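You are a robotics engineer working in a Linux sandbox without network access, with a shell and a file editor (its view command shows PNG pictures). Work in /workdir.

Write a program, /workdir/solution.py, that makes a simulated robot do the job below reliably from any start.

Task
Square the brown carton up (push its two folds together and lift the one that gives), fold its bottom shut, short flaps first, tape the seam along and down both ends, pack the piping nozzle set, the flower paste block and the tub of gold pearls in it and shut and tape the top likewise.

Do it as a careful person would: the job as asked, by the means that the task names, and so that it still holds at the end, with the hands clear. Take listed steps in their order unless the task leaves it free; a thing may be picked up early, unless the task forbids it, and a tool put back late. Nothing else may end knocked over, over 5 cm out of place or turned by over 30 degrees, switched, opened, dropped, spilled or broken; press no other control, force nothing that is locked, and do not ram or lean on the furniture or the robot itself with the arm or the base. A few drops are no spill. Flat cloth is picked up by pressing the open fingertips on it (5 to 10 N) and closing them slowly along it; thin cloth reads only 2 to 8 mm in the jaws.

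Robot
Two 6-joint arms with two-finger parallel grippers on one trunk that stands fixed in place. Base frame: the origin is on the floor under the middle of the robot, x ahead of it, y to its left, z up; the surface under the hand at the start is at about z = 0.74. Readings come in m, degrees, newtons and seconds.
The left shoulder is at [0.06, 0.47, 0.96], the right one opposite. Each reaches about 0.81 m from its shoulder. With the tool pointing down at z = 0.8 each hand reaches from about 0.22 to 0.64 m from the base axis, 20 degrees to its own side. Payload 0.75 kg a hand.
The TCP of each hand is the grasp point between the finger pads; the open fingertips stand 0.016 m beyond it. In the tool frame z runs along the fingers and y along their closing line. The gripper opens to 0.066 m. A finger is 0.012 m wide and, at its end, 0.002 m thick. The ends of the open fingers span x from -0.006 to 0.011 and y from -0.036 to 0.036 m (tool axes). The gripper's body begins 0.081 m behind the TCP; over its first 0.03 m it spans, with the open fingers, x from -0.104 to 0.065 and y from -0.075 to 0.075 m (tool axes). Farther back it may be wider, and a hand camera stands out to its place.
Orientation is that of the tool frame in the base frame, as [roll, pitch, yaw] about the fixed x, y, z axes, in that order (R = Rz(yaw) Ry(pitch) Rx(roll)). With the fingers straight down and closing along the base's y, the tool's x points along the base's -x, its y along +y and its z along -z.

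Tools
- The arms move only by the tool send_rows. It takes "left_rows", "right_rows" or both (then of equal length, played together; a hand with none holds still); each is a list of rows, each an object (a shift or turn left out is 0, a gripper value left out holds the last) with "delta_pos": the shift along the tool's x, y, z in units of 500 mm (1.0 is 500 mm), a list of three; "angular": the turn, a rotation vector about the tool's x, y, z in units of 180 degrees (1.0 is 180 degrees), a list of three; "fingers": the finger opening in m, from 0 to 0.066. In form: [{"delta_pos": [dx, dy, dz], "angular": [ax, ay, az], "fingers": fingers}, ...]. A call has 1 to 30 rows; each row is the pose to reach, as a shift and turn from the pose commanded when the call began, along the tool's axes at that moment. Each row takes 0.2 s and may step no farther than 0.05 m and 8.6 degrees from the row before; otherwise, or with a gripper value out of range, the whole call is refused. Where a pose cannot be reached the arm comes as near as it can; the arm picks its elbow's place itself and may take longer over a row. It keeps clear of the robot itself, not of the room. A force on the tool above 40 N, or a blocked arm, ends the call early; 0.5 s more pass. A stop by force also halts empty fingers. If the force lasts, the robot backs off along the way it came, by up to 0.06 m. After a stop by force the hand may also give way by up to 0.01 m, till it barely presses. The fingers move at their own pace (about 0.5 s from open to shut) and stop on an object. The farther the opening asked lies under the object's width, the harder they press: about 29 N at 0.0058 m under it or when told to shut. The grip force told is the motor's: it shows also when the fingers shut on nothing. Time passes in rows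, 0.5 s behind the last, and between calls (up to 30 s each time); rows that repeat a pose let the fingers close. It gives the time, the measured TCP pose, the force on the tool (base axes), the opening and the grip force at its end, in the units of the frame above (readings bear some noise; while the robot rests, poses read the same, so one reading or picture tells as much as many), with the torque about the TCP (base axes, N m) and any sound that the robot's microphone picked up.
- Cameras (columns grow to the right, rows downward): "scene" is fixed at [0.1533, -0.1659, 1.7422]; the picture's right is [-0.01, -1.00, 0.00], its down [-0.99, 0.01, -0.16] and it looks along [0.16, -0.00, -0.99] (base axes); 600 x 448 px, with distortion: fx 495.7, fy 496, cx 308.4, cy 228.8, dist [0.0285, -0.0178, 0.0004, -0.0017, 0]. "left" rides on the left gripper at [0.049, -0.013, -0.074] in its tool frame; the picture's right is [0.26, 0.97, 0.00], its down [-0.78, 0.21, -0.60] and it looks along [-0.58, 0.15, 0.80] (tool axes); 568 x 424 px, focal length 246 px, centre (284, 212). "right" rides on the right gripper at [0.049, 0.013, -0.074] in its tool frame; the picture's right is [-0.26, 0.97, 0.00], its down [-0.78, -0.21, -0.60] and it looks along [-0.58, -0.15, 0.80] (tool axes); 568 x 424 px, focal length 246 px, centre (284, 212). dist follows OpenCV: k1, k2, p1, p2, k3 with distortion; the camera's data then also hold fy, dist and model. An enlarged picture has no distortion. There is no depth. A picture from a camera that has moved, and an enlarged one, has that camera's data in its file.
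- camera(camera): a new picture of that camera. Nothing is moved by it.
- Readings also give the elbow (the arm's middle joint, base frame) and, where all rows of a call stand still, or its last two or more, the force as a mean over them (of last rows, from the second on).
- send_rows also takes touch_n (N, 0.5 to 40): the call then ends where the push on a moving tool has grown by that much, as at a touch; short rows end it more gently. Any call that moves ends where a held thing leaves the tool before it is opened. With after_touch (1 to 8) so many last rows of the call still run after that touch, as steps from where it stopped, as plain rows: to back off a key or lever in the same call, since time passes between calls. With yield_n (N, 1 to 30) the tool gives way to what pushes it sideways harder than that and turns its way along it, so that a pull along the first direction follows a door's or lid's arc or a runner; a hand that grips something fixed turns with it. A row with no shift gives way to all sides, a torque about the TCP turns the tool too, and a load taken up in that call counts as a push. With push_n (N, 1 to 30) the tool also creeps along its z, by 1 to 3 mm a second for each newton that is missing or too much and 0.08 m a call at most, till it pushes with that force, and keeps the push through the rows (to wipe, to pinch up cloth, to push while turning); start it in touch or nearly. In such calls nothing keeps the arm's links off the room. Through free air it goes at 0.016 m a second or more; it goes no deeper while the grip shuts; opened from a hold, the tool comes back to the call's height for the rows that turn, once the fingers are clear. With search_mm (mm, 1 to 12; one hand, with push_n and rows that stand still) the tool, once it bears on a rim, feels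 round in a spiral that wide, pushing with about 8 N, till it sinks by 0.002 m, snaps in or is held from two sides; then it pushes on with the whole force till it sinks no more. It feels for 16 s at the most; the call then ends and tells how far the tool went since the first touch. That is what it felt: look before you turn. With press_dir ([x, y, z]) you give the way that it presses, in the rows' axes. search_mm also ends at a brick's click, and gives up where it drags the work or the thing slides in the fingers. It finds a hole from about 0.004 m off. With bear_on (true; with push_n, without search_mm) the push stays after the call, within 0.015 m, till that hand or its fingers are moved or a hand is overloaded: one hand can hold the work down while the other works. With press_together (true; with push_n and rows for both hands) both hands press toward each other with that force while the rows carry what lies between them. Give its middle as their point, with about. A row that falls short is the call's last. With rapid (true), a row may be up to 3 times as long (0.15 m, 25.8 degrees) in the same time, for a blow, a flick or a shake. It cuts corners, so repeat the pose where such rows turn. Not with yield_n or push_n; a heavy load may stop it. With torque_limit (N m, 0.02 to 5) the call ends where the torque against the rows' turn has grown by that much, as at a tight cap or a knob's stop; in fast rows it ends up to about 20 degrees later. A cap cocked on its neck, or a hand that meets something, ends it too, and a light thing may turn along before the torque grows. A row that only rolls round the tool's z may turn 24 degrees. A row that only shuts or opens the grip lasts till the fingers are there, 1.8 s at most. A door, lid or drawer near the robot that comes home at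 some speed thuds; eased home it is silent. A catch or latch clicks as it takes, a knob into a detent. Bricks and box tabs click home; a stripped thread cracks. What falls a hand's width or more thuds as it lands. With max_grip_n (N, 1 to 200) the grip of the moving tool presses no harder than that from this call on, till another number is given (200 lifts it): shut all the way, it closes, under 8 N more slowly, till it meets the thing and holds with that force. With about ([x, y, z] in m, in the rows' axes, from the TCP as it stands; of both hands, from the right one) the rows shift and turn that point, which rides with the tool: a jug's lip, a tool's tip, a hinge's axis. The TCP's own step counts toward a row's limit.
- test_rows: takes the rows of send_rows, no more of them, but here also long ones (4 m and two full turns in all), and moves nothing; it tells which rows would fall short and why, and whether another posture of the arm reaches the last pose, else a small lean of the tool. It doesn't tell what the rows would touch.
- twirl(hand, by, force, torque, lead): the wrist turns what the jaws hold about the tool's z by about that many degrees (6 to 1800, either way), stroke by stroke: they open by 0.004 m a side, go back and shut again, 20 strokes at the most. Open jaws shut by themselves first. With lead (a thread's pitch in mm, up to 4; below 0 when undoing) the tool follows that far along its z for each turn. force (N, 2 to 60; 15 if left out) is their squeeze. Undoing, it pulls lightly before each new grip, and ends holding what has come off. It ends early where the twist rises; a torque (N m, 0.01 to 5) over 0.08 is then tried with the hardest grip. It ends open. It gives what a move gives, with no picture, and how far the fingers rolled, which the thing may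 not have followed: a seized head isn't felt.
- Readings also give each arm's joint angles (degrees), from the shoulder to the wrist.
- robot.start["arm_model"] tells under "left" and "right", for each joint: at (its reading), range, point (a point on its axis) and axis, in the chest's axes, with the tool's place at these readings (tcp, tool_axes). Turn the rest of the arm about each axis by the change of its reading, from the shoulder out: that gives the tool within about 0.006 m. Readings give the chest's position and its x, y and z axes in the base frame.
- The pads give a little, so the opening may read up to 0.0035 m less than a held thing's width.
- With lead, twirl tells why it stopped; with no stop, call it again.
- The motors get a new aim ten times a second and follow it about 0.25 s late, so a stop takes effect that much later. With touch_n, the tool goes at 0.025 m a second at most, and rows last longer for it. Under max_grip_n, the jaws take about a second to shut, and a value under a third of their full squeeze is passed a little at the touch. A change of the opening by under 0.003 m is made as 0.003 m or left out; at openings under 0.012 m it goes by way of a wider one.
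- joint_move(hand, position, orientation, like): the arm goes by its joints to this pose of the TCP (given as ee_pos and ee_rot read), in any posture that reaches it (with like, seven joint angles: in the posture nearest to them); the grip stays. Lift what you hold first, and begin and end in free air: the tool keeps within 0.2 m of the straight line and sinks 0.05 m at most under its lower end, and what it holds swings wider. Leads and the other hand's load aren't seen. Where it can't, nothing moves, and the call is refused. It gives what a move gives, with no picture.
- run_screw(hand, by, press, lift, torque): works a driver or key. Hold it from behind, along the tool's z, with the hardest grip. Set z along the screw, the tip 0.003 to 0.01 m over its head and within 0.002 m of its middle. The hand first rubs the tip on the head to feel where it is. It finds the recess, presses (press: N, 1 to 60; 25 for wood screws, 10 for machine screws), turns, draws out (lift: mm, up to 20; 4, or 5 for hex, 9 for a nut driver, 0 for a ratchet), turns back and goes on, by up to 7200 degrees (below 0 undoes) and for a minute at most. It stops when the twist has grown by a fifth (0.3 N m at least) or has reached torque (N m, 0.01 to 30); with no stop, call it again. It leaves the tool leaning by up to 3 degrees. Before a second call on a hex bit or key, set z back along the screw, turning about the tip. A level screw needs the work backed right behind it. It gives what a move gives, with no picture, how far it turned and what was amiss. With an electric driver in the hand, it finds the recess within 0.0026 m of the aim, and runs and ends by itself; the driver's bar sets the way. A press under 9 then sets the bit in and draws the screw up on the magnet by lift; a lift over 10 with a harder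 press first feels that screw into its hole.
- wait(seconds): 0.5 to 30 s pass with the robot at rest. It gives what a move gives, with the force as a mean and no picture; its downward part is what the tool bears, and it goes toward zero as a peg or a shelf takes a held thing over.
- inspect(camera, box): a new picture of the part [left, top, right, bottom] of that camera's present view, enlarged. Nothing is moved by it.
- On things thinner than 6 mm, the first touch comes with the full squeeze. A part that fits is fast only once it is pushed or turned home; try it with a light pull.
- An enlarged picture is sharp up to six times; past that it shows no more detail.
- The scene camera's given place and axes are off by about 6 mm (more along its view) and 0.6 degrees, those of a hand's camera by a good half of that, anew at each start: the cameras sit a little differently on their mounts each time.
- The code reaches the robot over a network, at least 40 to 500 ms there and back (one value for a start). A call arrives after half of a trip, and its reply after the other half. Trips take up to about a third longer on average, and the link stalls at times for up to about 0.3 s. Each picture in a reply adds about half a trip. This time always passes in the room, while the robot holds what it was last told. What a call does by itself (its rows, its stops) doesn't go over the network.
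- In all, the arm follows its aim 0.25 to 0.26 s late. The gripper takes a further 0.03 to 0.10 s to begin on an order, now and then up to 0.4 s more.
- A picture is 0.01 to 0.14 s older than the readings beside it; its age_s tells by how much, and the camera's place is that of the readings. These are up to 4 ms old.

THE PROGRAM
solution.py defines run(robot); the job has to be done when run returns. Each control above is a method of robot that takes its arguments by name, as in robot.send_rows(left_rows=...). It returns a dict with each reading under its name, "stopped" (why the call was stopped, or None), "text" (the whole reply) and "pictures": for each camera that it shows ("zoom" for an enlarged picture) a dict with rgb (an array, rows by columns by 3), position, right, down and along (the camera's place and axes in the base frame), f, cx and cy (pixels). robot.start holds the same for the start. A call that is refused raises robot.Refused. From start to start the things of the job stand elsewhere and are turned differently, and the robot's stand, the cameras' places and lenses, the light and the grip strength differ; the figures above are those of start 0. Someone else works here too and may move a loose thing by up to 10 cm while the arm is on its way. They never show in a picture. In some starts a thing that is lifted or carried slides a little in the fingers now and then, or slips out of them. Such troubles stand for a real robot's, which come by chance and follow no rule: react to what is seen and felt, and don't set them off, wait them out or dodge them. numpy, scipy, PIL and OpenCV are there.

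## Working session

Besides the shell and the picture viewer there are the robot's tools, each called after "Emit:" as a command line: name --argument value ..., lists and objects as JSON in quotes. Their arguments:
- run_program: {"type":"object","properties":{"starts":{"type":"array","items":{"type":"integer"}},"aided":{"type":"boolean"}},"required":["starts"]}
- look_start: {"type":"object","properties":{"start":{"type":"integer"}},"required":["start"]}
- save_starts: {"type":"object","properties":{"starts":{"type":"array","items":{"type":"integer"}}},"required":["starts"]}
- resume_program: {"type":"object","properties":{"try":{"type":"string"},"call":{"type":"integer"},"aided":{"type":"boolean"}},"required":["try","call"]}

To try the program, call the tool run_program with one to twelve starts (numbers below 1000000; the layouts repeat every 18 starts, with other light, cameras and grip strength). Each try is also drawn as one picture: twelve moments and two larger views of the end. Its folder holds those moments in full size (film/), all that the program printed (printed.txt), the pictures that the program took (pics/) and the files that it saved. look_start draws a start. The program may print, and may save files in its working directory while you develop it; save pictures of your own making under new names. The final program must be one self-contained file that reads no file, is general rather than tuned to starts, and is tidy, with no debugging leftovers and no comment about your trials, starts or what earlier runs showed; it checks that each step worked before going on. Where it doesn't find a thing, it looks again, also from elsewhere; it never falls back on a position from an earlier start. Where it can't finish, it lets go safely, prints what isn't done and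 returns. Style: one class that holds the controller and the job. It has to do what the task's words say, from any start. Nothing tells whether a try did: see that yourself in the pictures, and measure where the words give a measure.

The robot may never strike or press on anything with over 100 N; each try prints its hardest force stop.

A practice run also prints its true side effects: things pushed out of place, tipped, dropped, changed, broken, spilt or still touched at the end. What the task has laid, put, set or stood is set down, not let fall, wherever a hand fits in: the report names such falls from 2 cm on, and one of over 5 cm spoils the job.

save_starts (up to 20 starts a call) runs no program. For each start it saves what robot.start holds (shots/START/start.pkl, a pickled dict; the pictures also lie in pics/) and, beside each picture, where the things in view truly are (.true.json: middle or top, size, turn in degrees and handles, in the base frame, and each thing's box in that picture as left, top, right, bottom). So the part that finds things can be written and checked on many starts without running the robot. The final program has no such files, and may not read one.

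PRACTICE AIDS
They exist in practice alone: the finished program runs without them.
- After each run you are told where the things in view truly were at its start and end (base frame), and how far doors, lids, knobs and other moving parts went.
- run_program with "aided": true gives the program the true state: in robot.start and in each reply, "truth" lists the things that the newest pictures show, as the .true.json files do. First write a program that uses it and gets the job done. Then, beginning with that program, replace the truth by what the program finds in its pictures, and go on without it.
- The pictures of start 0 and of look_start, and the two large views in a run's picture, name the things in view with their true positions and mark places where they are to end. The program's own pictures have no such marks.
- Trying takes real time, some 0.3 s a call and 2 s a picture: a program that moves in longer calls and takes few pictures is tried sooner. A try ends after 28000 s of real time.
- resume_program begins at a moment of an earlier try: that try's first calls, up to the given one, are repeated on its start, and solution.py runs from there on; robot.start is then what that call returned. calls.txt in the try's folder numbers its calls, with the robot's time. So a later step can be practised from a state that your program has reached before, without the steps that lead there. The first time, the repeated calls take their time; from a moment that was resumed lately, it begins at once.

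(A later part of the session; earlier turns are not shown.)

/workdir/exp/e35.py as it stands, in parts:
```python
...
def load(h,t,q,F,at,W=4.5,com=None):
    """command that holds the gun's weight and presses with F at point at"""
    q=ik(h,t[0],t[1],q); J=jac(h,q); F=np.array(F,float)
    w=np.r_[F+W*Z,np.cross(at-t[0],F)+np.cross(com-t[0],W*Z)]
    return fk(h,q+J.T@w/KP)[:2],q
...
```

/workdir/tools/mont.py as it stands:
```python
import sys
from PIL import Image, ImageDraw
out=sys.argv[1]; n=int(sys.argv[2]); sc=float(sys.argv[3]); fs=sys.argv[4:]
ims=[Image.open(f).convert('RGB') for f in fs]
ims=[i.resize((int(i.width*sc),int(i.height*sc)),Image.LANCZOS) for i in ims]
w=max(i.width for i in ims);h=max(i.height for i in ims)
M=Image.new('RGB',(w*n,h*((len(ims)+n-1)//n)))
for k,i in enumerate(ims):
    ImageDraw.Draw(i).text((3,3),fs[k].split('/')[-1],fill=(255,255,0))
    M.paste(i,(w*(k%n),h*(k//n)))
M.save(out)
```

```bash
cd /workdir && cat src/f_square.py src/g_flaps.py src/h_tape.py src/i_turn.py
```

```text
    # ------------------------------------------------------------ squaring up

    def press_on_flat(self, hand, flat, spot, up=0.0, force=0.0):
        """Shut fingertips on a spot of the flat carton, leaning no more than the arm's reach asks."""
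        u = heading(flat[2])
        point = vec(*flat[:2], TABLE + 0.008 + up) + spot[0] * u + spot[1] * np.cross(u, Z)
        way = outward(hand, point)
        tilt = np.degrees(np.arcsin(np.clip((np.linalg.norm(level(point - shoulder(hand))) - 0.5) / 0.22, 0, 0.67)))
        return tip_goal(point, leaning(-way, tilt, SIDE[hand] * np.cross(way, Z)), 0.0, -force * Z)

    def slide_flat(self, flat, target):
        """Draws the flat carton to the target under the fingertips; with one hand if the other cannot reach it."""
        spots = {}
        for h, along in (("left", 0.07), ("right", -0.18)):
            for across in (0, 0.045, -0.045, 0.09, -0.09):
                if h not in spots and all(workable(h, self.press_on_flat(h, x, (along, across)), reach=0.565) for x in (flat, target)):
                    spots[h] = along, across
        if len(spots) < 2:
            spots, target = {"right": (-0.075, 0.0)}, np.r_[flat[:2] + 0.08 * unit(target[:2] - flat[:2]), flat[2]]

        def presses(x, up, force):
            return {h: self.press_on_flat(h, x, spot, up, force) for h, spot in spots.items()}

        start, end = (x[:2] - 0.075 * heading(x[2])[:2] for x in (flat, target))
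        way = []
        for k in np.linspace(0, 1, 7)[1:]:
            turn = flat[2] + (target[2] - flat[2]) * k * k
            way.append(presses(np.r_[start + (end - start) * min(1, 1.5 * k) + 0.075 * heading(turn)[:2], turn], 0, 6))
        self.go(**presses(flat, 0.1, 0), by_joints=True)
        self.go(**presses(flat, 0.015, 0))
        self.go(**presses(flat, 0, 6), step=0.008)
        self.note("pressed", *spots)
        self.go_through(way, step=0.012, turn=4)
        self.note("slid", *spots)
        self.go_through([presses(target, 0.005, 0), presses(target, 0.1, 0)])

    def square(self, lying):
        """Pushes the two folds together, lifts the right one, and bends the tube on so that it springs back square."""
        u, shear = heading(lying[2]), lying[3]
        v, left_fold = np.cross(u, Z), vec(*lying[:2], TABLE) + HALF_LENGTH * u

        def stop(push, gap=0.004, up=0.0, down=6.0):
            return tip_goal(left_fold + gap * u + up * Z, leaning(u, 42, -v), 0.0, -push * u - down * Z, TIP + 0.002 * Y)

        def lifter(angle, force=ZERO, gap=0.0, up=0.0):
            fold = left_fold + 2 * HALF_WIDTH * (sind(angle) * Z - cosd(angle) * u) - 2 * HALF_LENGTH * u
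            below = np.interp(angle, (15, 70), (-0.002, 0.007))
            return tip_goal(fold - (CARD * sind(angle) + gap) * u + (up - below) * Z, leaning(-u, 13, -v), OPEN, force, TIP - OPEN / 2 * Y)

        def pushing(angle, push, down=3.0):
            diagonal = unit((HALF_LENGTH + HALF_WIDTH * cosd(angle)) * u - HALF_WIDTH * sind(angle) * Z)
            return {"left": stop(push, down=down), "right": lifter(angle, push * diagonal, up=floor)}

        self.go(stop(0, 0.008, 0.1, 0), lifter(shear, gap=0.012, up=0.1), by_joints=True)
        self.go(stop(0, 0.008, 0.012, 0), lifter(shear, gap=0.012, up=0.005), step=0.02)
        floor = 0.0
        if shear < 8:
            self.go(stop(0, 0.008), lifter(0, -4 * Z, 0.012, -0.002), step=0.006, rest=1)
            floor = self.tip("right")[2] - TABLE
        else:
            self.go(stop(0, 0.008), step=0.006)
        left_fold = left_fold + ((self.tip("left") - left_fold) @ u - 0.004) * u
        self.go(right=lifter(shear, gap=0.012, up=floor), step=0.004)
        self.settle("right", within=0.0015)
        self.go(right=lifter(shear, gap=-0.006, up=floor), step=0.004)
        if shear < 8:
            self.go(**pushing(shear, 6, 6), step=0.005, firm=True)
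            span = np.linalg.norm(self.tip("left") - self.tip("right"))
            for push in (14, 20, 24):
                self.go_through([pushing(10, 8, 5), pushing(10, push, 5), pushing(14, push), pushing(20, 9), pushing(35, 7)],
                                step=0.008, firm=True)
                self.show(push, span)
                if span - np.linalg.norm(self.tip("left") - self.tip("right")) > 0.009:
                    break
            else:
                self.go(**pushing(shear, 5), step=0.01)
                self.go(stop(0, 0.02, 0.005, 0), lifter(shear, gap=0.015))
                raise Setback("the fold did not give")
        self.go_through([pushing(angle, 4) for angle in np.linspace(max(45, shear + 8), 102, 7)], step=0.014, firm=True)
        self.go(right=lifter(104, u - 4 * Z), left=stop(0, down=0), step=0.01)
        self.go(left=[stop(0, 0.03, 0.03, 0), stop(0, 0.12, 0.16, 0)], step=0.02)
        self.go(right=[lifter(angle, 0.5 * u - 4 * Z) for angle in (112, 120, 128)] + [lifter(136, -6 * Z)], step=0.012)
        self.call("wait", seconds=12)
        self.go(right=[lifter(angle, gap=up / 2, up=up) for angle, up in ((125, 0.004), (110, 0.008), (95, 0.015), (85, 0.04), (85, 0.08))], step=0.015)

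    def stand_up(self, lying, box):
        """Pinches the roof's near flap, lets the tube hang from it, and stands it on its far end."""
        u, shear = heading(lying[2]), lying[3]
        v = np.cross(u, Z)
        hinge = vec(*lying[:2], TABLE + 1.5 * CARD) + 2 * HALF_WIDTH * (sind(shear) * Z - cosd(shear) * u) - LONG_HINGE * v + 0.02 * u

        def hand(point, u, slope, fingers=None):
            return Goal(point, axes((np.cross(u, Z) * sind(slope) - Z * cosd(slope)) * cosd(22) - u * sind(22), u), fingers)

        self.go(left=hand(hinge - 0.11 * v + 0.05 * Z, u, 50, OPEN), by_joints=True)
        self.go(left=[hand(hinge - 0.1 * v + 0.012 * Z, u, 50), hand(hinge - 0.05 * v + 0.004 * Z, u, 50)], step=0.015)
        self.go(left=hand(hinge + 0.055 * (Z * cosd(55) - v * sind(55)), u, 55, 0.0), step=0.008, rest=3)
        self.check_pinch("left")
        down = box.on_flap(BACK, 0, 0.055, 0.02)
        self.go(left=[hand(vec(max(0.31, hinge[0]), hinge[1], 1.0), u, 38), hand(vec(max(0.345, hinge[0] + 0.03), hinge[1], 1.05), u, 20),
                      hand(down + 0.06 * Z, box.u, -8)], step=0.018, turn=5)
        self.go(left=[hand(down + 0.02 * Z, box.u, -8), hand(down - 0.002 * Z, box.u, -4)], step=0.01)
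        self.check_pinch("left")
        self.let_go("left")

    # ------------------------------------------------------------ the flaps

    def check_pinch(self, hand):
        self.check_grip(hand, 0.0008, 0.012, "the flap")

    def pinch_pose(self, box, pinch, angle, radius=0.056, fingers=None):
        """A hand astride a flap that stands at this angle."""
        out, side = box.hinge(pinch.flap)[1], box.v if pinch.flap == LEFT else box.u
        R = axes((out * sind(angle) - Z * cosd(angle)) * cosd(pinch.lean) - side * sind(pinch.lean), np.sign(pinch.lean) * side)
        return Goal(box.on_flap(pinch.flap, angle, radius, pinch.along + (radius - 0.056) * tand(pinch.lean)), R, fingers)

    def pinch(self, box, pinch):
        hand, angle = pinch.hand, box.flaps[pinch.flap]
        self.go(**{hand: self.pinch_pose(box, pinch, angle, 0.135, 0.055)}, by_joints=True)
        self.go(**{hand: self.pinch_pose(box, pinch, angle)}, step=0.02)
        self.grip(hand, 0.0)
        self.check_pinch(hand)

    def let_go(self, *hands):
        """Opens pinches and draws the hands off the flaps."""
        self.move(**{h: self.want[h]._replace(fingers=0.045) for h in hands}, rest=3)
        self.go(**{h: shifted(self.want[h], -0.075 * self.want[h].R[:, 2]) for h in hands}, step=0.025)

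    def stand_by(self, box, *hands):
        """Takes hands out of the way and out of the view, each to its own side of the carton."""
        self.go(**{h: Goal(vec(0.26 if h == "left" else 0.34, box.centre[1] + 0.29 * SIDE[h], 1.07), axes(-Z, -X - SIDE[h] * Y))
                   for h in hands}, by_joints=True)

    def start_fold(self, box):
        """Bends the left short flap in by a pinch, which keeps the limp tube from shearing."""
        self.pinch(box, BEND_LEFT)
        self.go(right=[self.pinch_pose(box, BEND_LEFT, angle) for angle in (15, 30, 45, 55)], step=0.012, turn=5, rest=2)
        self.go(right=[self.pinch_pose(box, BEND_LEFT, angle) for angle in (40, 22)], step=0.015)
        self.let_go("right")
        return box.folded(LEFT, 22)

    def press_flap(self, hand, box, flap, end, finger):
        """Pushes a flap down as fast as it follows, while the other hand keeps the carton in its place.
        finger(angle, off) is the pushing hand's goal. Returns the carton and the angle reached."""
        holder = "left" if hand == "right" else "right"
        (hinge, out), held, angle = box.hinge(flap), self.pose(holder)[0], box.flaps[flap]
        self.go(**{hand: [finger(angle, 0.02), finger(angle, 0.006)]}, step=0.015)
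        angles = []
        while True:
            drift, lead = level(self.pose(holder)[0] - held), self.want[hand].p - self.pose(hand)[0]
            arm = self.tip(hand) - hinge - drift
            radius = max(0.01, np.hypot(arm @ out, arm[2]))
            angles.append(90 + wrap(np.degrees(np.arctan2(-arm @ out, arm[2]) + np.arcsin(0.0045 / radius)) - 90))
            self.trace(angles[-1], radius, drift @ out, lead)
            if angles[-1] > end - 1 or np.linalg.norm(lead) > 0.02 and angles[-1] < max(angles[:-2], default=-90) + 4 or len(angles) > 20:
                return box._replace(centre=box.centre + drift), angles[-1]
            goal = finger(min(angles[-1] + 16, end + 3), 0.0045)
            self.go(**{hand: shifted(goal, 0.5 * drift + lead * min(1.0, 0.045 / (np.linalg.norm(lead) + 1e-9))),
                       holder: shifted(self.want[holder], -0.5 * drift)}, step=0.012)

    def fold_short(self, box, flap, deepest, hold=15):
        """While the other hand holds a long flap, pokes a short flap well past shut, so that it stays down."""
        hand, holder = ("left", "right") if flap == LEFT else ("right", "left")
        s, out, holding = -SIDE[hand], box.hinge(flap)[1], self.want[holder]

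        def poke(angle, off):
            radius, along, tilt, lean = (np.interp(angle, (30, 75, 115, 150), column) for column in (
                (0.06, 0.058, 0.048, 0.043), (0.048, 0.04, 0.025, 0.025), (18, 20, 10, -3), (32, 18, 14, 14)))
            R = axes(-Z - out * tand(tilt) + s * box.v * tand(lean), -s * box.v)
            return tip_goal(box.on_flap(flap, angle, radius, s * along, off), R, 0.0)

        self.go(**{hand: shifted(poke(box.flaps[flap], 0.03), 0.04 * Z)}, by_joints=True)
        angle = self.press_flap(hand, box, flap, deepest, poke)[1]
        self.show("poke", 0)
        self.call("wait", seconds=hold)
        self.go(**{hand: [poke(angle - 30, 0.0045), poke(80, 0.006), shifted(poke(80, 0.006), 0.08 * Z)], holder: holding}, step=0.02)
        self.check_pinch(holder)
        return box.folded(flap, 0.62 * angle - 2)

    def fold_long(self, box):
        """The right hand pushes the front flap down and holds it, the left the back flap; it stays astride the seam."""
        def pusher(flap, R, radius, along):
            finger = TIP + 0.0335 * Y * np.sign(R[:, 1] @ box.v)
            return lambda angle, off: tip_goal(box.on_flap(flap, angle, radius, along, off), R, OPEN, at=finger)

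        front = pusher(FRONT, axes(-Z + box.v * tand(17) + box.u * tand(12), box.u), 0.06, -0.02)
        self.go(right=shifted(front(box.flaps[FRONT], 0.03), 0.05 * Z), by_joints=True)
        box, angle = self.press_flap("right", box, FRONT, 90, front)
        if angle < 80:
            raise Setback("the front flap does not go down")
        self.grip("left", OPEN)
        box, angle = self.press_flap("left", box, BACK, 90, pusher(BACK, axes(-Z - box.u * tand(30), box.u), 0.047, 0.05))
        if angle < 80:
            raise Setback("the back flap does not go down")
        self.go(right=[shifted(Goal(*self.pose("right")), by) for by in (0.05 * Z - 0.01 * box.v, 0.12 * (Z - box.u) - 0.05 * box.v)])
        return box._replace(flaps=(90,) * 4)

    def shut(self, box):
        """Folds the upper flaps in, the short ones first; the right hand has the front flap."""
        box = self.fold_short(box, LEFT, 152)
        self.stand_by(box, "left")
        box = self.find_carton(box)
        self.pinch(box, HOLD_BACK)
        self.let_go("right")
        self.stand_by(box, "right")
        box = self.fold_short(self.find_carton(box), RIGHT, 152)
        self.stand_by(box, "right")
        box = self.fold_long(self.find_carton(box))
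        self.stand_by(box, "right")
        return self.find_carton(box)

    # ------------------------------------------------------------ the tape

    def take_handle(self, gun, slant):
        hold = gun_grasp(gun, slant)
        self.go(right=Goal(hold.p + 0.1 * Z, hold.R, 0.05), by_joints=True)
        self.go(right=shifted(hold, 0.045 * Z), rest=1)
        self.settle("right")
        self.go(right=hold, step=0.015)
        self.grip("right", 0.0)
        self.check_grip("right", 0.017, 0.027, "the tape gun's handle")
        return hold

    def leave_handle(self):
        self.load["right"] = (0.0, ZERO)
        self.grip("right", 0.05)
        self.go(right=Goal(self.want["right"].p + 0.13 * Z, self.want["right"].R))

    def take_gun(self, gun):
        """Lifts the gun. Returns its place and axes in the tool's."""
        hold, R = self.take_handle(gun, 35), spin(Z, gun[2])
        held = hold.R.T @ (vec(*gun[:2], GUN_LEVEL) - hold.p), hold.R.T @ R
        self.load["right"] = (GUN_WEIGHT, held[0] + held[1] @ GUN_MASS)
        self.go(right=[shifted(hold, 0.08 * Z), shifted(hold, 0.26 * Z)], step=0.02)
        return held

    def put_gun(self, gun, held):
        R = spin(Z, gun[2]) @ held[1].T
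        down = Goal(vec(*gun[:2], GUN_LEVEL) - R @ held[0], R)
        self.go(right=shifted(down, 0.24 * Z), by_joints=True)
        self.go(right=shifted(down, 0.03 * Z), step=0.02)
        self.go(right=[down, down._replace(force=-GUN_WEIGHT * Z, at=self.load["right"][1])], step=0.008, rest=1)
        self.want["right"] = down
        self.leave_handle()

    def bear(self, hand, goal, most=0.014):
        """Presses with the goal's force. Returns how far beyond the goal the surface was found."""
        way, beyond = unit(goal.force), 0.0
        for _ in range(3):
            self.go(**{hand: shifted(goal, beyond * way)}, step=0.006, rest=1)
            found = np.clip((self.tip(hand) - goal.p - goal.R @ goal.at) @ way, -most, most)
            if abs(found - beyond) < 0.002:
                break
            beyond = found
        return found

    def hold_down(self, box, beside):
        """The left hand's press on the shut flaps: astride the seam, or beside it on the back flap."""
        if beside:
            return tip_goal(box.at(0.05, 0.056, 0.0545), axes(-Z - box.v * tand(38) - box.u * tand(20), box.u), 0.0, -14 * Z)
        return tip_goal(box.at(0.05, 0, 0.0545), axes(-Z - box.u * tand(30), box.u), OPEN, -14 * Z)

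    def run_tape(self, box, held):
        """Rolls tape up the right wall, along the seam and down the left wall, and cuts it there."""
        def roller(along, up, tilt, push=0.0, press=0.0):
            nose, back = box.u * sind(tilt) - Z * cosd(tilt), -box.u * cosd(tilt) - Z * sind(tilt)
            R = np.column_stack([nose, back, np.cross(nose, back)]) @ held[1].T
            return tip_goal(box.at(along, 0, up), R, None, push * box.u - press * Z, held[0] + held[1] @ ROLLER)

        def place():
            return (self.tip("right") - box.centre) @ np.column_stack([box.u, Z])

        wall, top = HALF_LENGTH + CARD + 0.011, LONG_HINGE + CARD + 0.011
        self.go(right=roller(-0.16, 0.05, 30), by_joints=True, turn=6)
        self.go(right=roller(-wall - 0.015, 0.0, 36), step=0.015, rest=1)
        self.settle("right")
        first = -wall + self.bear("right", roller(-wall, 0.0, 36, 5.5))
        self.gunshow("wall %.0f" % (first * 1e3), box, held)
        self.go(right=roller(first, top - 0.018, 36, 6), step=0.007)
        climbing = place()[0]
        for up in np.arange(top - 0.008, top + 0.045, 0.007):
            self.go(right=roller(first, up, 36, 6), step=0.007)
            self.gunshow("up", box, held)
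            if place()[0] > climbing + 0.011:
                break
        along, top = place()
        self.expect(along > climbing + 0.011, "the roller does not get over the edge")
        self.go(right=[roller(along + 0.002, top, 33, 3), roller(along + 0.004, top - 0.006, 28, 2.5, 8)], step=0.006, rest=1)
        self.gunshow("top %.0f" % (top * 1e3), box, held)
        self.expect(place()[1] > top - 0.028, "the roller slid off the edge")
        self.go(right=[roller(-0.065, place()[1], 17, 2, 8.5), roller(-0.04, place()[1], 10, 2, 8.5)], step=0.008)
        top = place()[1]
        self.go(right=roller(-0.04, top, 10, 0, 8.5))
        beside = self.hold_down(box, True)
        self.go(left=[Goal(self.want["left"].p + 0.02 * Z, self.want["left"].R), shifted(beside._replace(force=ZERO), 0.025 * Z)], step=0.02)
        self.go(left=beside, step=0.01)
        self.gunshow("mid", box, held)
        for along, tilt in ((0.0, 0), (0.04, -9), (0.075, -16), (0.097, -20)):
            self.go(right=roller(along, place()[1], tilt, 2, 8), step=0.009)
            self.gunshow("on", box, held)
        self.go(right=[roller(0.097, place()[1], -25, 0, 3), roller(0.097, place()[1], -52, 0, 3)], turn=5)
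        self.gunshow("end", box, held)
        top = place()[1]
        self.go(right=[roller(wall + 0.006, top, -54, 1, 2), roller(wall + 0.012, top - 0.014, -55), roller(wall + 0.006, top - 0.028, -55)], step=0.007)
        self.gunshow("over", box, held)
        last = wall - self.bear("right", roller(wall, top - 0.028, -55, -5.5))
        self.gunshow("last %.0f" % (last * 1e3), box, held)
        self.go(right=roller(last, top - 0.062, -55, -5.5), step=0.007)
        self.gunshow("down", box, held, True)
        self.heard = ""
        for tilt in (-44, -36, -28):
            self.go(right=roller(last, top - 0.062, tilt, -5), turn=3)
            if "snap" in self.heard:
                break
        self.gunshow("cut", box, held)
        self.go(right=[roller(0.15, 0.0, -30), roller(0.16, 0.1, -25), roller(0.05, 0.16, -15), roller(-0.1, 0.16, 5)], step=0.022)

    # ------------------------------------------------------------ moving the carton

    def on_walls(self, box, height, gap=0.002, force=0.0, tilts=(0, 0), roll=0, fingers=None):
        """Both hands' fingertips at this height on the middles of the long walls."""
        return {h: tip_goal(level(box.centre) + height * Z + s * (HALF_WIDTH + CARD + gap) * box.v,
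                            axes(-s * box.v * cosd(tilt) - Z * sind(tilt), spin(box.v, roll) @ box.u), fingers, -s * force * box.v)
                for (h, s), tilt in zip(SIDE.items(), tilts)}

    def carry(self, box, to):
        """Takes the carton, bottom up, between the fingertips and sets it down elsewhere."""
        def hands(box, up, gap, force=0.0):
            return self.on_walls(box, box.centre[2] + up, gap, force, (42, 58), fingers=0.0)

        self.go(**hands(box, 0.12, 0.05), by_joints=True)
        self.go_through([hands(box, 0.033, 0.04), hands(box, 0.033, 0.012)])
        self.go(**hands(box, 0.033, 0.002, 7), step=0.006)
        self.go_through([hands(box, 0.048, 0.002, 7), hands(to, 0.048, 0.002, 7), hands(to, 0.031, 0.002, 7)], step=0.012, turn=4)
        self.go_through([hands(to, 0.031, 0.002), hands(to, 0.033, 0.04), hands(to, 0.06, 0.09)], step=0.015)

    def turn_over(self, box):
        """Lifts the carton between the fingertips, rolls it end over end and stands it on its bottom."""
        grasp, aloft = TABLE + 0.1, TABLE + 0.178
        landed = TABLE + (ON_FLAPS - grasp) + (ON_BOTTOM - TABLE)
        self.go_through([self.on_walls(box, grasp + 0.01, 0.035, fingers=0.03), self.on_walls(box, grasp, 0.012)], step=0.02)
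        self.settle(*HANDS)
        self.go(**self.on_walls(box, grasp, force=8), step=0.006)
        self.go(**self.on_walls(box, aloft, force=8), step=0.015)
        self.show("lift", 0)
        self.go_through([self.on_walls(box, aloft, force=8, roll=roll) for roll in range(10, 181, 10)], turn=5)
        self.show("rolled", 0)
        self.go(**self.on_walls(box, landed + 0.02, 0.005, 8, (15, 15), 180), step=0.015)
        self.go(**self.on_walls(box, landed - 0.004, 0.005, 8, (15, 15), 180), step=0.006)
        self.go_through([self.on_walls(box, height, gap, 0, (tilt, tilt), 180) for height, gap, tilt in (
            (landed - 0.002, 0.006, 15), (landed + 0.005, 0.04, 20), (landed + 0.15, 0.08, 35))], step=0.018)
        return Carton(level(box.centre) + ON_BOTTOM * Z, box.u)

    def by_flaps(self, box, pinches, angle, up=0.0):
        return {pinch.hand: shifted(self.pinch_pose(box, pinch, angle), up * Z) for pinch in pinches}

    def carry_open(self, box, to, pinches, angles):
        """Pinches both long flaps, bends them through these angles and carries the open carton by them."""
        for pinch in pinches:
            self.pinch(box, pinch)
        self.go_through([self.by_flaps(box, pinches, angle) for angle in angles], step=0.012, turn=5)
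        self.go_through([self.by_flaps(place, pinches, angles[-1], up) for place, up in ((box, 0.014), (to, 0.014), (to, 0))],
                        step=0.014, turn=4)
        for h in HANDS:
            self.check_pinch(h)
        return to.folded(FRONT, angles[-1]).folded(BACK, angles[-1])
```

```bash
cd /workdir && cat tools/dev2.py tools/mk2.py tools/env2.py tools/dry2.py; for f in g1 g3 g5 g6 g7 g8; do echo "## $f"; cat x/$f.py; done
```

```text
import pickle, sys
np.set_printoptions(precision=4,suppress=True,linewidth=220)
def mm(a): return np.round(np.asarray(a)*1e3).astype(int)
class Dev(CartonJob):
    last=None
    def __init__(s,robot,state=None):
        Dev.last=s
        s.truth={}; s.seen=[]; s.n=0; s.log=[]; s.dry=robot.__class__.__name__=='F'
        super().__init__(robot)
        if state: s.__dict__.update({k:v for k,v in state.items() if k not in('dry',)}); s.want={h:Goal(*g) for h,g in s.want.items()}; s.revive()
        s.eat(robot.start)
    def revive(s):
        for k,v in list(s.__dict__.items()):
            if isinstance(v,dict) and '__nt' in v: s.__dict__[k]=globals()[v['__nt']](*v['v'])
    def eat(s,r):
        for t in r.get('truth',[]) or []: s.truth[t['name'].replace('brown carton ','')]=t
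        if r.get('pictures'): s.seen=[t['name'].replace('brown carton ','') for t in r.get('truth',[]) or []]
    def call(s,name,**kw):
        r=super().call(name,**kw); s.n+=1; s.eat(r)
        if 'left_ee_pos' in r and name not in('camera','inspect'):
            s.log.append((s.n,name,dict(s.sent),{k:v for k,v in r.items() if k not in('pictures','text','truth')},{h:tuple(g) for h,g in s.want.items()},{h:d.copy() for h,d in s.drag.items()}))
            extra=[l for l in r['text'].split('\n') if l and not l.startswith(('stops so far','stopped','clock','left_','right_','chest','left joints allow','right joints allow'))]
            if extra: print('  !!',s.n,str(extra)[:150])
            if r['stopped']: print('  STOP',s.n,r['stopped'][11:70])
        elif name in('camera','inspect'): s.log.append((s.n,name,kw,r.get('truth'),{k:v for k,v in s.now.items() if k not in('pictures','text','truth')}))
        return r
    def mark(s,name):
        d={k:({'__nt':type(v).__name__,'v':tuple(v)} if hasattr(v,'_fields') else v) for k,v in s.__dict__.items() if k not in('robot','now','log','scene')}; d['scene']={'__nt':'View','v':tuple(s.scene._replace(rgb=np.zeros(s.scene.rgb.shape[:2]+(0,),np.uint8)))}; d['want']={h:tuple(g) for h,g in s.want.items()}
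        pickle.dump(d,open(f'state_{name}.pkl','wb')); print('MARK',name,s.n,'t%.0f'%s.now['clock']); s.dump()
    def dump(s): pickle.dump(s.log,open('log.pkl','wb'))
    def rep(s,*hs):
        for h in hs:
            p,R=s.pose(h); g=s.want[h]
            print(f"{s.n} {h[0].upper()} p{mm(p)} e{mm(p-g.p)} a{np.round(np.degrees(R@turn_between(g.R,R)))} F{np.round(s.now[h+'_contact_force']).astype(int)} o{s.opening(h)*1e3:.1f} q{np.round(np.degrees(s.joints(h))).astype(int)}")
    def note(s,what,*hs):
        if s.verbose: print(s.n,what,*[f"{h[0].upper()}e{mm(s.pose(h)[0]-s.want[h].p)}o{s.opening(h)*1e3:.0f}" for h in hs])
    verbose=True
    def show(s,w,span):
        s.pic(); t=s.truth.get('brown carton',{'centre':[0,0,0]}); print(s.n,w,'sh',s.shear(),'t',t.get('tilt'),'y',t.get('yaw'),'c',mm(t['centre']),s.flapstr(),'d',mm(span-np.linalg.norm(s.tip('left')-s.tip('right'))) if span else '',*[f"{h[0].upper()}e{mm(s.pose(h)[0]-s.want[h].p)}" for h in HANDS])
    def trace(s,angle,r,d,lead):
        if s.verbose: print(f'{angle:.0f}/r{r*1e3:.0f}/d{d*1e3:.0f}/l{np.linalg.norm(lead)*1e3:.0f}',end=' ')
    def tcarton(s,guess):
        C,u,a,w,th=s.boxf(); u=unit(level(u)); return Carton(C,u*np.sign(u@guess.u),guess.flaps,th)
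    def find_carton(s,guess):
        if s.dry: return guess
        b=CartonJob.find_carton(s,guess)
        try: t=s.tcarton(guess); print(s.n,'box',mm(b.centre[:2]),'g%.0f'%(bearing(b.u)-90),'err',mm(b.centre-t.centre),'%.1f'%wrap(bearing(b.u)-bearing(t.u)),'sh%.0f/%.0f'%(b.shear,t.shear),np.round(b.flaps).astype(int),'s%.2f'%s.share,s.flapstr())
        except Exception as e: print(s.n,'box',mm(b.centre[:2]),'no truth')
        return b
    def find_lying(s,guess):
        if s.dry: return guess
        x=CartonJob.find_lying(s,guess); print(s.n,'lying',np.round(x*[1e3,1e3,1,1]),'err',np.round((x-np.r_[s.tflat(),s.shear()])*[1e3,1e3,1,1]),'s%.2f'%s.share); return x
    def tgun(s):
        t=s.truth['red tape gun']; return np.r_[t['centre'][:2],t['yaw']]
    def tgunpose(s,R0):
        t=s.truth['red tape gun']; c=vec(*t['centre']); h=vec(*t['handles'][0])
        def res(w):
            Rg=Rotation.from_rotvec(w).as_matrix()@R0; x=Rg[:,0]; a=np.radians(t['yaw'])
            return np.r_[(c+Rg@vec(-0.094,-0.017,0)-h)/0.0005,(np.degrees(np.arccos(Rg[2,2]))-t['tilt'])/0.4,(x[0]*np.sin(a)-x[1]*np.cos(a))/0.008,w/0.08]
        w=least_squares(res,np.zeros(3)).x; return c,Rotation.from_rotvec(w).as_matrix()@R0,w
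    def gunshow(s,what,box,held,cam=False):
        if s.dry or not s.verbose: return
        s.pic(); s.pic('right') if 'red tape gun' not in s.seen else 0; p,R=s.pose('right'); M=np.array([box.u,box.v,Z]); c,Rg,w=s.tgunpose(R@held[1]); g=s.want['right']
        try: t=s.tcarton(box); tc=mm(M@(t.centre-box.centre)),round(wrap(bearing(t.u)-bearing(box.u)))
        except Exception: t,tc=box,''
        print(s.n,what,'want',mm(M@(g.p+g.R@g.at-box.centre)),'read',mm(M@(s.tip('right')-box.centre)),'true',mm(np.array([t.u,t.v,Z])@(c+Rg@ROLLER-t.centre)),'th%.0f'%np.degrees(np.arctan2(Rg[:,0]@box.u,-Rg[2,0])),'dw',np.round(np.degrees(Rg.T@w)),'o%.1f'%(s.opening('right')*1e3),'box',*tc)
    def flapstr(s):
        return ' '.join(''.join(w[0] for w in k.split()[:2]).upper()+'%.0f'%s.truth[k]['now'] for k in sorted(s.seen) if 'flap' in k and abs(s.truth[k]['now'])>2.5)
    def expect(s,*a):
        if not s.dry: CartonJob.expect(s,*a)
    def pose(s,h):
        return (s.want[h].p,s.want[h].R) if getattr(s,'dry',0) and hasattr(s,'want') and 'trim' in s.__dict__ else CartonJob.pose(s,h)
    def find_item(s,name):
        s.pic()
        t=s.truth[name]; return Item(vec(*t['centre']),None if name==TUB else heading(t['yaw']))
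    def tflat(s):
        if s.dry and 'brown carton' not in s.truth:
            t=s.truth['inside']; u=heading(t['yaw']+180); return np.r_[(vec(*t['top'])+0.045*np.cross(u,Z))[:2],bearing(u)]
        t=s.truth['brown carton']; return np.r_[t['centre'][:2],wrap(t['yaw']+180)]
    def shear(s):
        T=s.truth; return next((T[k]['now'] if k!='back wall' else 180-T[k]['now'] for k in('left wall','right wall','back wall') if k in s.seen),-1)
    def pic(s,cam='scene',box=None):
        if box is None: return s.call('camera',camera=cam)['pictures'][cam]
        return s.call('inspect',camera=cam,box=[int(b) for b in box])['pictures']['zoom']
    def zoom(s,p,half=0.2):
        if not hasattr(s,'cam0'): s.cam0={k:v for k,v in (s.robot.start.get('pictures',{}).get('scene') or s.pic()).items() if k!='rgb'}
        c=s.cam0; d=np.array(p)-c['position']; z=d@c['along']; u=c['f']*(d@c['right'])/z+c['cx']; v=c['f']*(d@c['down'])/z+c['cy']; w=c['f']*half/z
        return s.pic('scene',[max(0,u-w*4/3),max(0,v-w),min(599,u+w*4/3),min(447,v+w)])
    def tr(s,items=False):
        o=[]
        for k in s.seen:
            t=s.truth[k]
            if 'now' in t and (abs(t['now'])<0.5 or k in('back wall','right wall') and 'left wall' in s.seen): continue
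            if 'now' in t: o.append(''.join(w[0] for w in k.split()).upper().rstrip('F')+f"={t['now']:.0f}" if 'flap' in k else f"{k[0].upper()}W={t['now']:.0f}")
            elif k in('brown carton','red tape gun') or items and k in ITEMN: o.append(f"{k[-3:]}{mm(t['centre'])}y{t['yaw']:.0f}t{t['tilt']:.0f}")
        print('   T',' '.join(sorted(o)))
    def boxf(s):
        T={k:s.truth[k] for k in s.seen}
        a=-unit(sum(vec(*T[k]['axis']) for k in T if k.endswith('wall')))
        u=unit(sum(g*vec(*T[k]['axis']) for k,g in(('front bottom flap',1),('back bottom flap',-1),('front top flap',-1),('back top flap',1)) if k in T))
        u=unit(u-a*(u@a)); w=np.cross(a,u)
        th=T['left wall']['now'] if 'left wall' in T else T['right wall']['now'] if 'right wall' in T else 180-T['back wall']['now']
        return vec(*T['brown carton']['centre'])+0.00175*w+0.075*(-cosd(th)*u+sind(th)*w),u,a,w,th
    def tbox(s,guess):
        s.pic(); s.tr()
        if s.dry: return guess
        C,u=s.boxf()[:2]; u=unit(level(u)); return Carton(C,u*np.sign(u@guess.u))
ITEMN=('piping nozzle set','flower paste block','tub of gold pearls')
def U(g): return heading(g+90)
import sys,base64,glob
# mk2.py exp.py [state.pkl]
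src=''.join(open(f).read() for f in sorted(glob.glob('/workdir/src/[a-y]_*.py')))+open('/workdir/tools/dev2.py').read()
st='None'
if len(sys.argv)>2: st='pickle.loads(__import__("base64").b64decode(%r))'%base64.b64encode(open(sys.argv[2],'rb').read())
src+='\nSTATE='+st+'\n'+open(sys.argv[1]).read()
src+='''
_run=run
def run(robot):
    try: _run(robot)
    except Exception as e:
        if robot.__class__.__name__=='F': raise
        import traceback; print('FAIL',repr(e)[:150],[f'{f.name}:{f.lineno}' for f in traceback.extract_tb(e.__traceback__)[1:]])
    finally:
        if Dev.last: Dev.last.dump()
'''
open('/workdir/solution.py','w').write(src)
import glob,json,pickle,os,sys
open('/tmp/allsrc.py','w').write(''.join(open(_f).read() for _f in sorted(glob.glob('/workdir/src/[a-y]_*.py')))); exec(compile(open('/tmp/allsrc.py').read(),'/tmp/allsrc.py','exec'))
from PIL import Image
np.set_printoptions(precision=4,suppress=True,linewidth=220)
def mm(a): return np.round(np.asarray(a)*1e3).astype(int)
def loadpic(path):
    c=json.load(open(path.replace('.png','.json'))); c['rgb']=np.array(Image.open(path).convert('RGB')); return c
def loadview(path): return view_of(loadpic(path))
def loadlog(run): return pickle.load(open(f'/workdir/runs/{run}/log.pkl','rb'))
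def truth_of(log):
    T={}
    for l in log:
        if l[1] in('camera','inspect'):
            for t in l[3] or []: T.setdefault(t['name'].replace('brown carton ',''),t)
    return T
def flat_world(c,yaw):
    u=heading(yaw+180); R=np.column_stack([u,Z,np.cross(u,Z)]); o=level(c)+(TABLE+CARD)*Z+R@(HALF_WIDTH*vec(-cosd(2),sind(2),0))
    return [b@R.T+o for b in carton_blocks(2)]
def draw(view,pix,col=(0,255,0),k=2,im=None):
    im=cv2.resize(view.rgb,None,fx=k,fy=k,interpolation=cv2.INTER_CUBIC) if im is None else im
    for p in pix:
        if np.isfinite(p).all(): cv2.circle(im,tuple(np.round(((p+.5)*k-.5)*8).astype(int)),10,col,-1,cv2.LINE_AA,3)
    return im
def save(ims,ncol=2,path='/workdir/out/m.png'):
    h=max(i.shape[0] for i in ims); w=max(i.shape[1] for i in ims); o=np.zeros((h*((len(ims)+ncol-1)//ncol),w*ncol,3),np.uint8)
    for n,i in enumerate(ims): o[n//ncol*h:n//ncol*h+i.shape[0],n%ncol*w:n%ncol*w+i.shape[1]]=i
    Image.fromarray(o).save(path)
def shots(run):
    """(log entry, path) of each picture the program took"""
    L=[l for l in loadlog(run) if l[1] in('camera','inspect')]
    F=sorted((f for f in glob.glob(f'/workdir/runs/{run}/pics/*.png') if not os.path.basename(f).startswith('000')),key=lambda f:int(os.path.basename(f).split('_')[0]))
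    return list(zip(L,F[len(F)-len(L):] if len(F)>len(L) else F))
"""dry run of solution.py (new core). usage: dry2.py runs/X callno [v] | dry2.py start N [v]"""
import sys,pickle,runpy,numpy as np,os,json,glob
sys.path.insert(0,'/workdir/tools')
from body import *
from scipy.spatial.transform import Rotation as Rot
QLO=np.radians([-175,-104,2,-172,-105,-172]); QHI=np.radians([175,70,178,172,126,172])
G=runpy.run_path('/workdir/solution.py'); ST=G.get('STATE'); n=int(sys.argv[2]); fk,ik=G['forward'],G['inverse']
if sys.argv[1]=='start':
    last={k:v for k,v in pickle.load(open(f'/workdir/shots/{n}/start.pkl','rb')).items() if k!='pictures'}
    last['truth']=[t for f in glob.glob(f'/workdir/shots/{n}/pics/*.true.json') for t in json.load(open(f))['things']]; n=0
else:
    log=[l for l in pickle.load(open(sys.argv[1]+'/log.pkl','rb')) if l[1] not in('camera','inspect')]; last=([l for l in log if l[0]<=n] or log[:1])[-1][3]
LF=next((t for t in (list(ST['truth'].values()) if ST else last.get('truth',[])) if t['name']=='carton leaflet'),None)
os.makedirs('/tmp/dry',exist_ok=True); os.chdir('/tmp/dry')
PICS=pickle.load(open(f'/workdir/shots/{sys.argv[2] if sys.argv[1]=="start" else 0}/start.pkl','rb'))['pictures']
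class F:
    class Refused(Exception): pass
    def __init__(s):
        s.d=dict(last); s.d['truth']=list(ST['truth'].values()) if ST else last.get('truth',[])
        s.c={h:((ST.get('cmd') or ST['sent'])[h] if ST and ST["n"]==n else (np.array(last[h+'_ee_pos']),Rot.from_euler('xyz',last[h+'_ee_rot'],degrees=True).as_matrix())) for h in('left','right')}
        s.q={h:np.radians(np.delete(last[h+'_joint angles'],2)) for h in s.c}; s.k=n; s.t=0; s.start=s.out()
    def out(s):
        for h in s.c:
            s.d[h+'_ee_pos']=list(s.c[h][0]); s.d[h+'_ee_rot']=list(Rot.from_matrix(s.c[h][1]).as_euler('xyz',degrees=True)); s.d[h+'_joint angles']=list(np.insert(np.degrees(s.q[h]),2,0))
        c=dict(rgb=np.zeros((448,600,3),np.uint8),position=np.array([.15,-.16,1.74]),right=np.array([0,-1.,0]),down=np.array([-.99,0,-.16]),along=np.array([.16,0,-.99]),f=495,cx=300,cy=224)
        return dict(s.d,clock=s.t,stopped=None,text='',pictures=dict(PICS,zoom=PICS['scene']))
    def send_rows(s,**kw):
        s.k+=1; S=dict(s.c); N=max(len(kw.get(h+'_rows') or []) for h in s.c); bad={}
        def note(k,v): bad[k]=min(bad.get(k,1e9),v)
        assert N<=30
        for i in range(N):
            for h in s.c:
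                if not kw.get(h+'_rows'): continue
                r=kw[h+'_rows'][i]; p0,R0=S[h]
                p=p0+R0@np.array(r.get('delta_pos',[0,0,0]))*.5; R=R0@Rot.from_rotvec(np.array(r.get('angular',[0,0,0]))*np.pi).as_matrix()
                assert np.linalg.norm(p-s.c[h][0])<=.05 and np.degrees(Rot.from_matrix(R.T@s.c[h][1]).magnitude())<=8.6
                s.c[h]=(p,R); q=ik(h,p,R,s.q[h])
                if 'fingers' in r: s.d[h+'_opening']=r['fingers']
                if q[2]<np.radians(46): note(h[0]+' q3',np.degrees(q[2]))
                if abs(q[4])<np.radians(10): note(h[0]+' q5',abs(np.degrees(q[4])))
                for j in np.where((q<QLO)|(q>QHI))[0]: note(h[0]+' LIMIT q%d'%(j+1),-abs(np.degrees(q[j])))
                if np.abs(q-s.q[h]).max()>0.45: note(h[0]+' jump',-np.degrees(np.abs(q-s.q[h]).max()))
                s.q[h]=q
            if i%2==0 or i==N-1:
                B={h:body(G,h,s.q[h],s.d[h+'_opening']) for h in s.c}; g=gap(B['left'],B['right'])
                if g<0.02: note('arms',g*1e3)
                for h in s.c:
                    if plate(B[h])<0.012: note(h[0]+' plate',plate(B[h])*1e3)
                    P=B[h][0]
                    if LF is not None:
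                        a=np.radians(LF['yaw']+90); d=P[:,:2]-LF['centre'][:2]; x=d@[np.cos(a),np.sin(a)]; y=d@[-np.sin(a),np.cos(a)]
                        g=np.maximum(np.maximum((-0.097+(P[:,2]-0.74)*0.73-x)*0.8,np.abs(y)-0.21),P[:,2]-1.005)-B[h][1]
                        if g.min()<0.025: note(h[0]+' leaflet',g.min()*1e3)
                    z=(B[h][0][:,2]-B[h][1]).min()-0.74
                    if z<-0.005 or (B[h][0][:B[h][2]-60,2].min()<0.748): note(h[0]+' table',z*1e3)
        if bad: print('>>>',s.k,[f'{f.name}:{f.lineno}' for f in __import__('traceback').extract_stack() if 'solution' in f.filename and f.name not in('run','call','play','move','go','go_through','attempt')][-1:],{k:round(v) for k,v in bad.items()},file=sys.stderr if len(sys.argv)<4 else sys.stdout)
        s.t+=0.8+0.2*N
        return s.out()
    def joint_move(s,hand,position,orientation,like=None):
        s.k+=1; s.t+=3; s.c[hand]=(np.array(position),Rot.from_euler('xyz',orientation,degrees=True).as_matrix()); s.q[hand]=ik(hand,*s.c[hand]); return s.out()
    def wait(s,seconds): s.k+=1; s.t+=seconds; return s.out()
    def __getattr__(s,k):
        def f(**kw): s.k+=1; s.t+=0.4; return s.out()
        return f
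r=F(); o=sys.stdout
if len(sys.argv)<4: sys.stdout=open('/dev/null','w')
G['run'](r); print('dry ok, calls to',r.k,'sim s',round(r.t),file=o)
## g1
def run(robot):
    b=Dev(robot,STATE); b.wake()
    if b.dry:
        flat=b.tflat(); mid=vec(*flat[:2],0.745)-0.075*heading(flat[2])
        for h in HANDS:
            for a in SURVEY: b.go(**{h:looking_at(h,mid,*a)},by_joints=True)
            b.rest(h)
    else:
        flat=b.attempt(b.calibrate); b.pic(); print('cal',np.round(b.shares,1),np.round((flat-b.tflat())*[1e3,1e3,1],1),'trim',*[np.round(np.degrees(b.trim[h][1:3]),2) for h in HANDS])
    lx=b.truth['carton leaflet']['centre'][0] if 'carton leaflet' in b.truth else flat[0]+0.3
    gy=b.truth['red tape gun']['centre'][1] if 'red tape gun' in b.truth else -0.45
    cx=max(0.335,lx-0.41); b.verbose=False
    for name,place in((PASTE,(cx+0.18,0.345)),(NOZZLES,(cx+0.10,0.345)),(TUB,(cx+0.17,0.25))): b.attempt(b.park,name,place,hands=['left'])
    b.rest('left'); b.pic(); print('park',*[(mm(vec(*b.truth[n]['centre'][:2])-p).tolist(),b.truth[n]['yaw']) for n,p in((PASTE,(cx+0.18,0.345)),(NOZZLES,(cx+0.10,0.345)),(TUB,(cx+0.17,0.25)))]); b.verbose=True; b.mark('a')
    target=vec(max(0.325,lx-0.37),max(-0.04,gy+0.39),90)
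    for _ in range(2):
        if (np.abs(flat-target)<(0.025,0.025,8)).all(): break
        b.slide_flat(flat,target); b.rest(*HANDS); flat=target if b.dry else b.find_flat()[0]; print('slide',np.round((flat-target)*[1e3,1e3,1]),np.round((flat-b.tflat())*[1e3,1e3,1],1))
    b.mark('b')
    b.square(np.r_[flat,2]); b.rest(*HANDS); b.show('end',0); b.zoom(vec(*flat[:2],0.8),0.2); b.mark('c')
## g3
def run(robot):
    b=Dev(robot,STATE); flat=b.tflat() if b.dry else b.find_flat()[0]
    lx=b.truth['carton leaflet']['centre'][0]; box=Carton(vec(max(0.335,lx-0.42),-0.03,ON_FLAPS),U(50))
    b.square(np.r_[flat,2]); b.rest(*HANDS); lying=b.find_lying(np.r_[flat,87]); b.mark('c')
    b.stand_up(lying,box); b.stand_by('left',box); box=b.find_carton(box); b.mark('d')
    box=b.start_fold(box); b.stand_by('right',box); box=b.find_carton(box); b.mark('e')
    b.pinch('right',box,FRONT); box=b.find_carton(box)
    box=b.fold_short(box,LEFT,150); b.stand_by('left',box); box=b.find_carton(box); b.mark('f')
    b.pinch('left',box,BACK); b.let_go('right',box,FRONT); b.stand_by('right',box); box=b.find_carton(box)
    box=b.fold_short(box,RIGHT,150); b.stand_by('right',box); box=b.find_carton(box); b.mark('g')
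    box=b.fold_long(box); b.stand_by('right',box); box=b.find_carton(box); b.mark('h')
## g5
def run(robot):
    b=Dev(robot,STATE); box=b.find_carton(Carton(vec(.34,-.036,ON_FLAPS),U(55),(90,)*4)); b.pic(); gun=b.tgun()
    b.go(left=b.hold_down(box,False)._replace(p=b.pose('left')[0]),step=0.01)
    b.go(right=looking_at('right',vec(*gun[:2],0.77),0,10,150),by_joints=True,rest=1); b.pic('right'); b.zoom(vec(*gun[:2],0.77),0.17)
    spot=vec(max(gun[0],0.42),gun[1],bearing(outward('right',vec(max(gun[0],0.42),gun[1],0)))+22); spot[2]=min(spot[2],gun[2]+20)
    b.take_handle(gun,12); b.go(right=gun_grasp(spot,12),step=0.012); b.leave_handle(); b.pic('right'); b.pic(); gun=spot if b.dry else b.tgun(); print(spot,gun)
    held=b.take_gun(gun); b.gunshow('lift',box,held); b.mark('i')
    b.run_tape(box,held); b.put_gun(gun,held); b.pic(); print(b.tgun())
    b.go(left=[Goal(b.want['left'].p+0.03*Z,b.want['left'].R),Goal(b.want['left'].p+0.08*Z+0.03*box.v,b.want['left'].R)]); b.stand_by('left',box)
    box=b.find_carton(box); b.mark('j')
    b.go(left=looking_at('left',box.at(0.1,0,0.03),0,45,0),by_joints=True); b.pic('left')
## g6
def run(robot):
    b=Dev(robot,STATE); box=Carton(vec(.34,-.036,ON_FLAPS),U(55),(90,)*4); gun=vec(.417,-.359,40)
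    hold,R=gun_grasp(gun,35),spin(Z,gun[2]); held=hold.R.T@(vec(*gun[:2],GUN_LEVEL)-hold.p),hold.R.T@R
    b.run_tape(box,held); b.put_gun(gun,held); b.pic(); print(b.tgun())
    b.go(left=[Goal(b.want['left'].p+0.03*Z,b.want['left'].R),Goal(b.want['left'].p+0.08*Z+0.03*box.v,b.want['left'].R)]); b.stand_by('left',box)
    box=b.find_carton(box); b.mark('j')
    for h,m in (('left',1),('right',-1)):
        g=looking_at(h,box.at(0.108*m,0,0.02),0,45,0,0.2); b.go(**{h:g},by_joints=True); b.pic(h); b.stand_by(h,box)
## g7
def run(robot):
    b=Dev(robot,STATE); cx=0.335; box=b.find_carton(Carton(vec(.345,-.033,ON_FLAPS),U(57),(90,)*4))
    to=Carton(vec(cx+0.005,-0.01,ON_FLAPS),U(85),(90,)*4); b.carry(box,to); box=b.find_carton(to); b.mark('k')
    box=b.turn_over(box); b.stand_by(box,*HANDS); box=b.find_carton(box); b.mark('l')
    box=b.carry_open(box,Carton(vec(cx,0.05,ON_BOTTOM),U(50)),(BEND_BACK,BEND_FRONT),(-15,-30,-45,-58,-70,-70,-58,-45,-30)); b.let_go(*HANDS); b.stand_by(box,*HANDS); box=b.find_carton(box); b.mark('m')
    for name,side in((NOZZLES,1),(PASTE,-1),(TUB,0)):
        b.pack(name,box,side); b.stand_by(box,'left'); box=b.find_carton(box)
        t=b.truth[name]; print(name,mm(np.array([box.u,box.v,Z])@(vec(*t['centre'])-box.centre)),t['yaw'],t['tilt'])
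    b.mark('n')
## g8
def run(robot):
    b=Dev(robot,STATE); cx=0.335; box=b.find_carton(Carton(vec(.332,.055,ON_BOTTOM),U(50),(-30,0,-30,0)))
    box=b.carry_open(box,Carton(vec(cx+0.005,-0.035,ON_BOTTOM),U(50)),(HOLD_BACK,HOLD_FRONT),(-15,0,8,0)); b.let_go('left'); b.stand_by(box,'left')
    box=b.find_carton(box); b.mark('o')
    box=b.shut(box); b.mark('p'); gun=b.tgun()
    b.go(left=b.hold_down(box,False)._replace(p=b.pose('left')[0]),step=0.01)
    held=b.take_gun(gun); b.mark('q')
    b.run_tape(box,held); b.put_gun(gun,held); b.pic(); print(b.tgun())
    b.go(left=[Goal(b.want['left'].p+0.03*Z,b.want['left'].R),Goal(b.want['left'].p+0.08*Z+0.03*box.v,b.want['left'].R)]); b.stand_by(box,'left')
    box=b.find_carton(box); b.mark('r')
```

```bash
cd /workdir && ls runs/052_start10/pics/*.png runs/055_start10/pics/*right*.png | tr '\n' ' '; python3 tools/mont.py out/m.png 3 0.75 shots/{0,3,8,12,14,16}/pics/*scene.png; cat shots/0/pics/*scene.true.json | python3 -c "
import json,sys
d=json.load(sys.stdin)
for t in d['things']:
    if 'flap' not in t['name'] and 'wall' not in t['name']: print(t)"
```

```text
runs/052_start10/pics/289_zoom.png runs/052_start10/pics/290_zoom.png runs/052_start10/pics/291_scene.png runs/052_start10/pics/294_right.png runs/052_start10/pics/295_scene.png runs/052_start10/pics/296_zoom.png runs/052_start10/pics/306_right.png runs/052_start10/pics/307_scene.png runs/052_start10/pics/314_right.png runs/052_start10/pics/318_right.png runs/052_start10/pics/320_right.png runs/052_start10/pics/322_right.png runs/052_start10/pics/326_right.png runs/052_start10/pics/331_right.png runs/052_start10/pics/334_right.png runs/052_start10/pics/338_right.png runs/052_start10/pics/340_right.png runs/052_start10/pics/344_right.png runs/052_start10/pics/352_scene.png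 runs/052_start10/pics/355_zoom.png runs/052_start10/pics/357_left.png {'name': 'brown carton', 'centre': [0.32, -0.15, 0.742], 'size': [0.21, 0.101, 0.004], 'yaw': -90.0, 'tilt': 0, 'foot_top_z': [0.74, 0.743]}
{'name': 'piping nozzle set', 'centre': [0.276, 0.102, 0.76], 'size': [0.09, 0.052, 0.04], 'yaw': 77.0, 'tilt': 0, 'foot_top_z': [0.74, 0.78], 'box': [145, 227, 201, 265]}
{'name': 'brown carton inside', 'top': [0.275, -0.15, 0.818], 'size': [0.198, 0.138], 'yaw': -90.0}
{'name': 'flower paste block', 'centre': [0.35, 0.075, 0.757], 'size': [0.085, 0.05, 0.034], 'yaw': -90.0, 'tilt': 0, 'foot_top_z': [0.74, 0.774], 'box': [166, 196, 211, 223]}
{'name': 'tub of gold pearls', 'centre': [0.445, 0.055, 0.772], 'size': [0.048, 0.048, 0.064], 'yaw': -90.0, 'tilt': 0, 'foot_top_z': [0.74, 0.804], 'box': [182, 145, 206, 163]}
{'name': 'carton leaflet', 'centre': [0.64, -0.225, 0.873], 'size': [0.42, 0.193, 0.265], 'yaw': -90.0, 'tilt': 0, 'foot_top_z': [0.74, 1.005], 'box': [216, -1, 464, 119]}
{'name': 'red tape gun', 'centre': [0.345, -0.545, 0.769], 'size': [0.307, 0.125, 0.058], 'yaw': 10.0, 'tilt': 0, 'foot_top_z': [0.74, 0.798], 'handles': [[0.256, -0.578, 0.769]], 'box': [462, 123, 528, 244]}ls: cannot access 'runs/055_start10/pics/*right*.png': No such file or directory
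```

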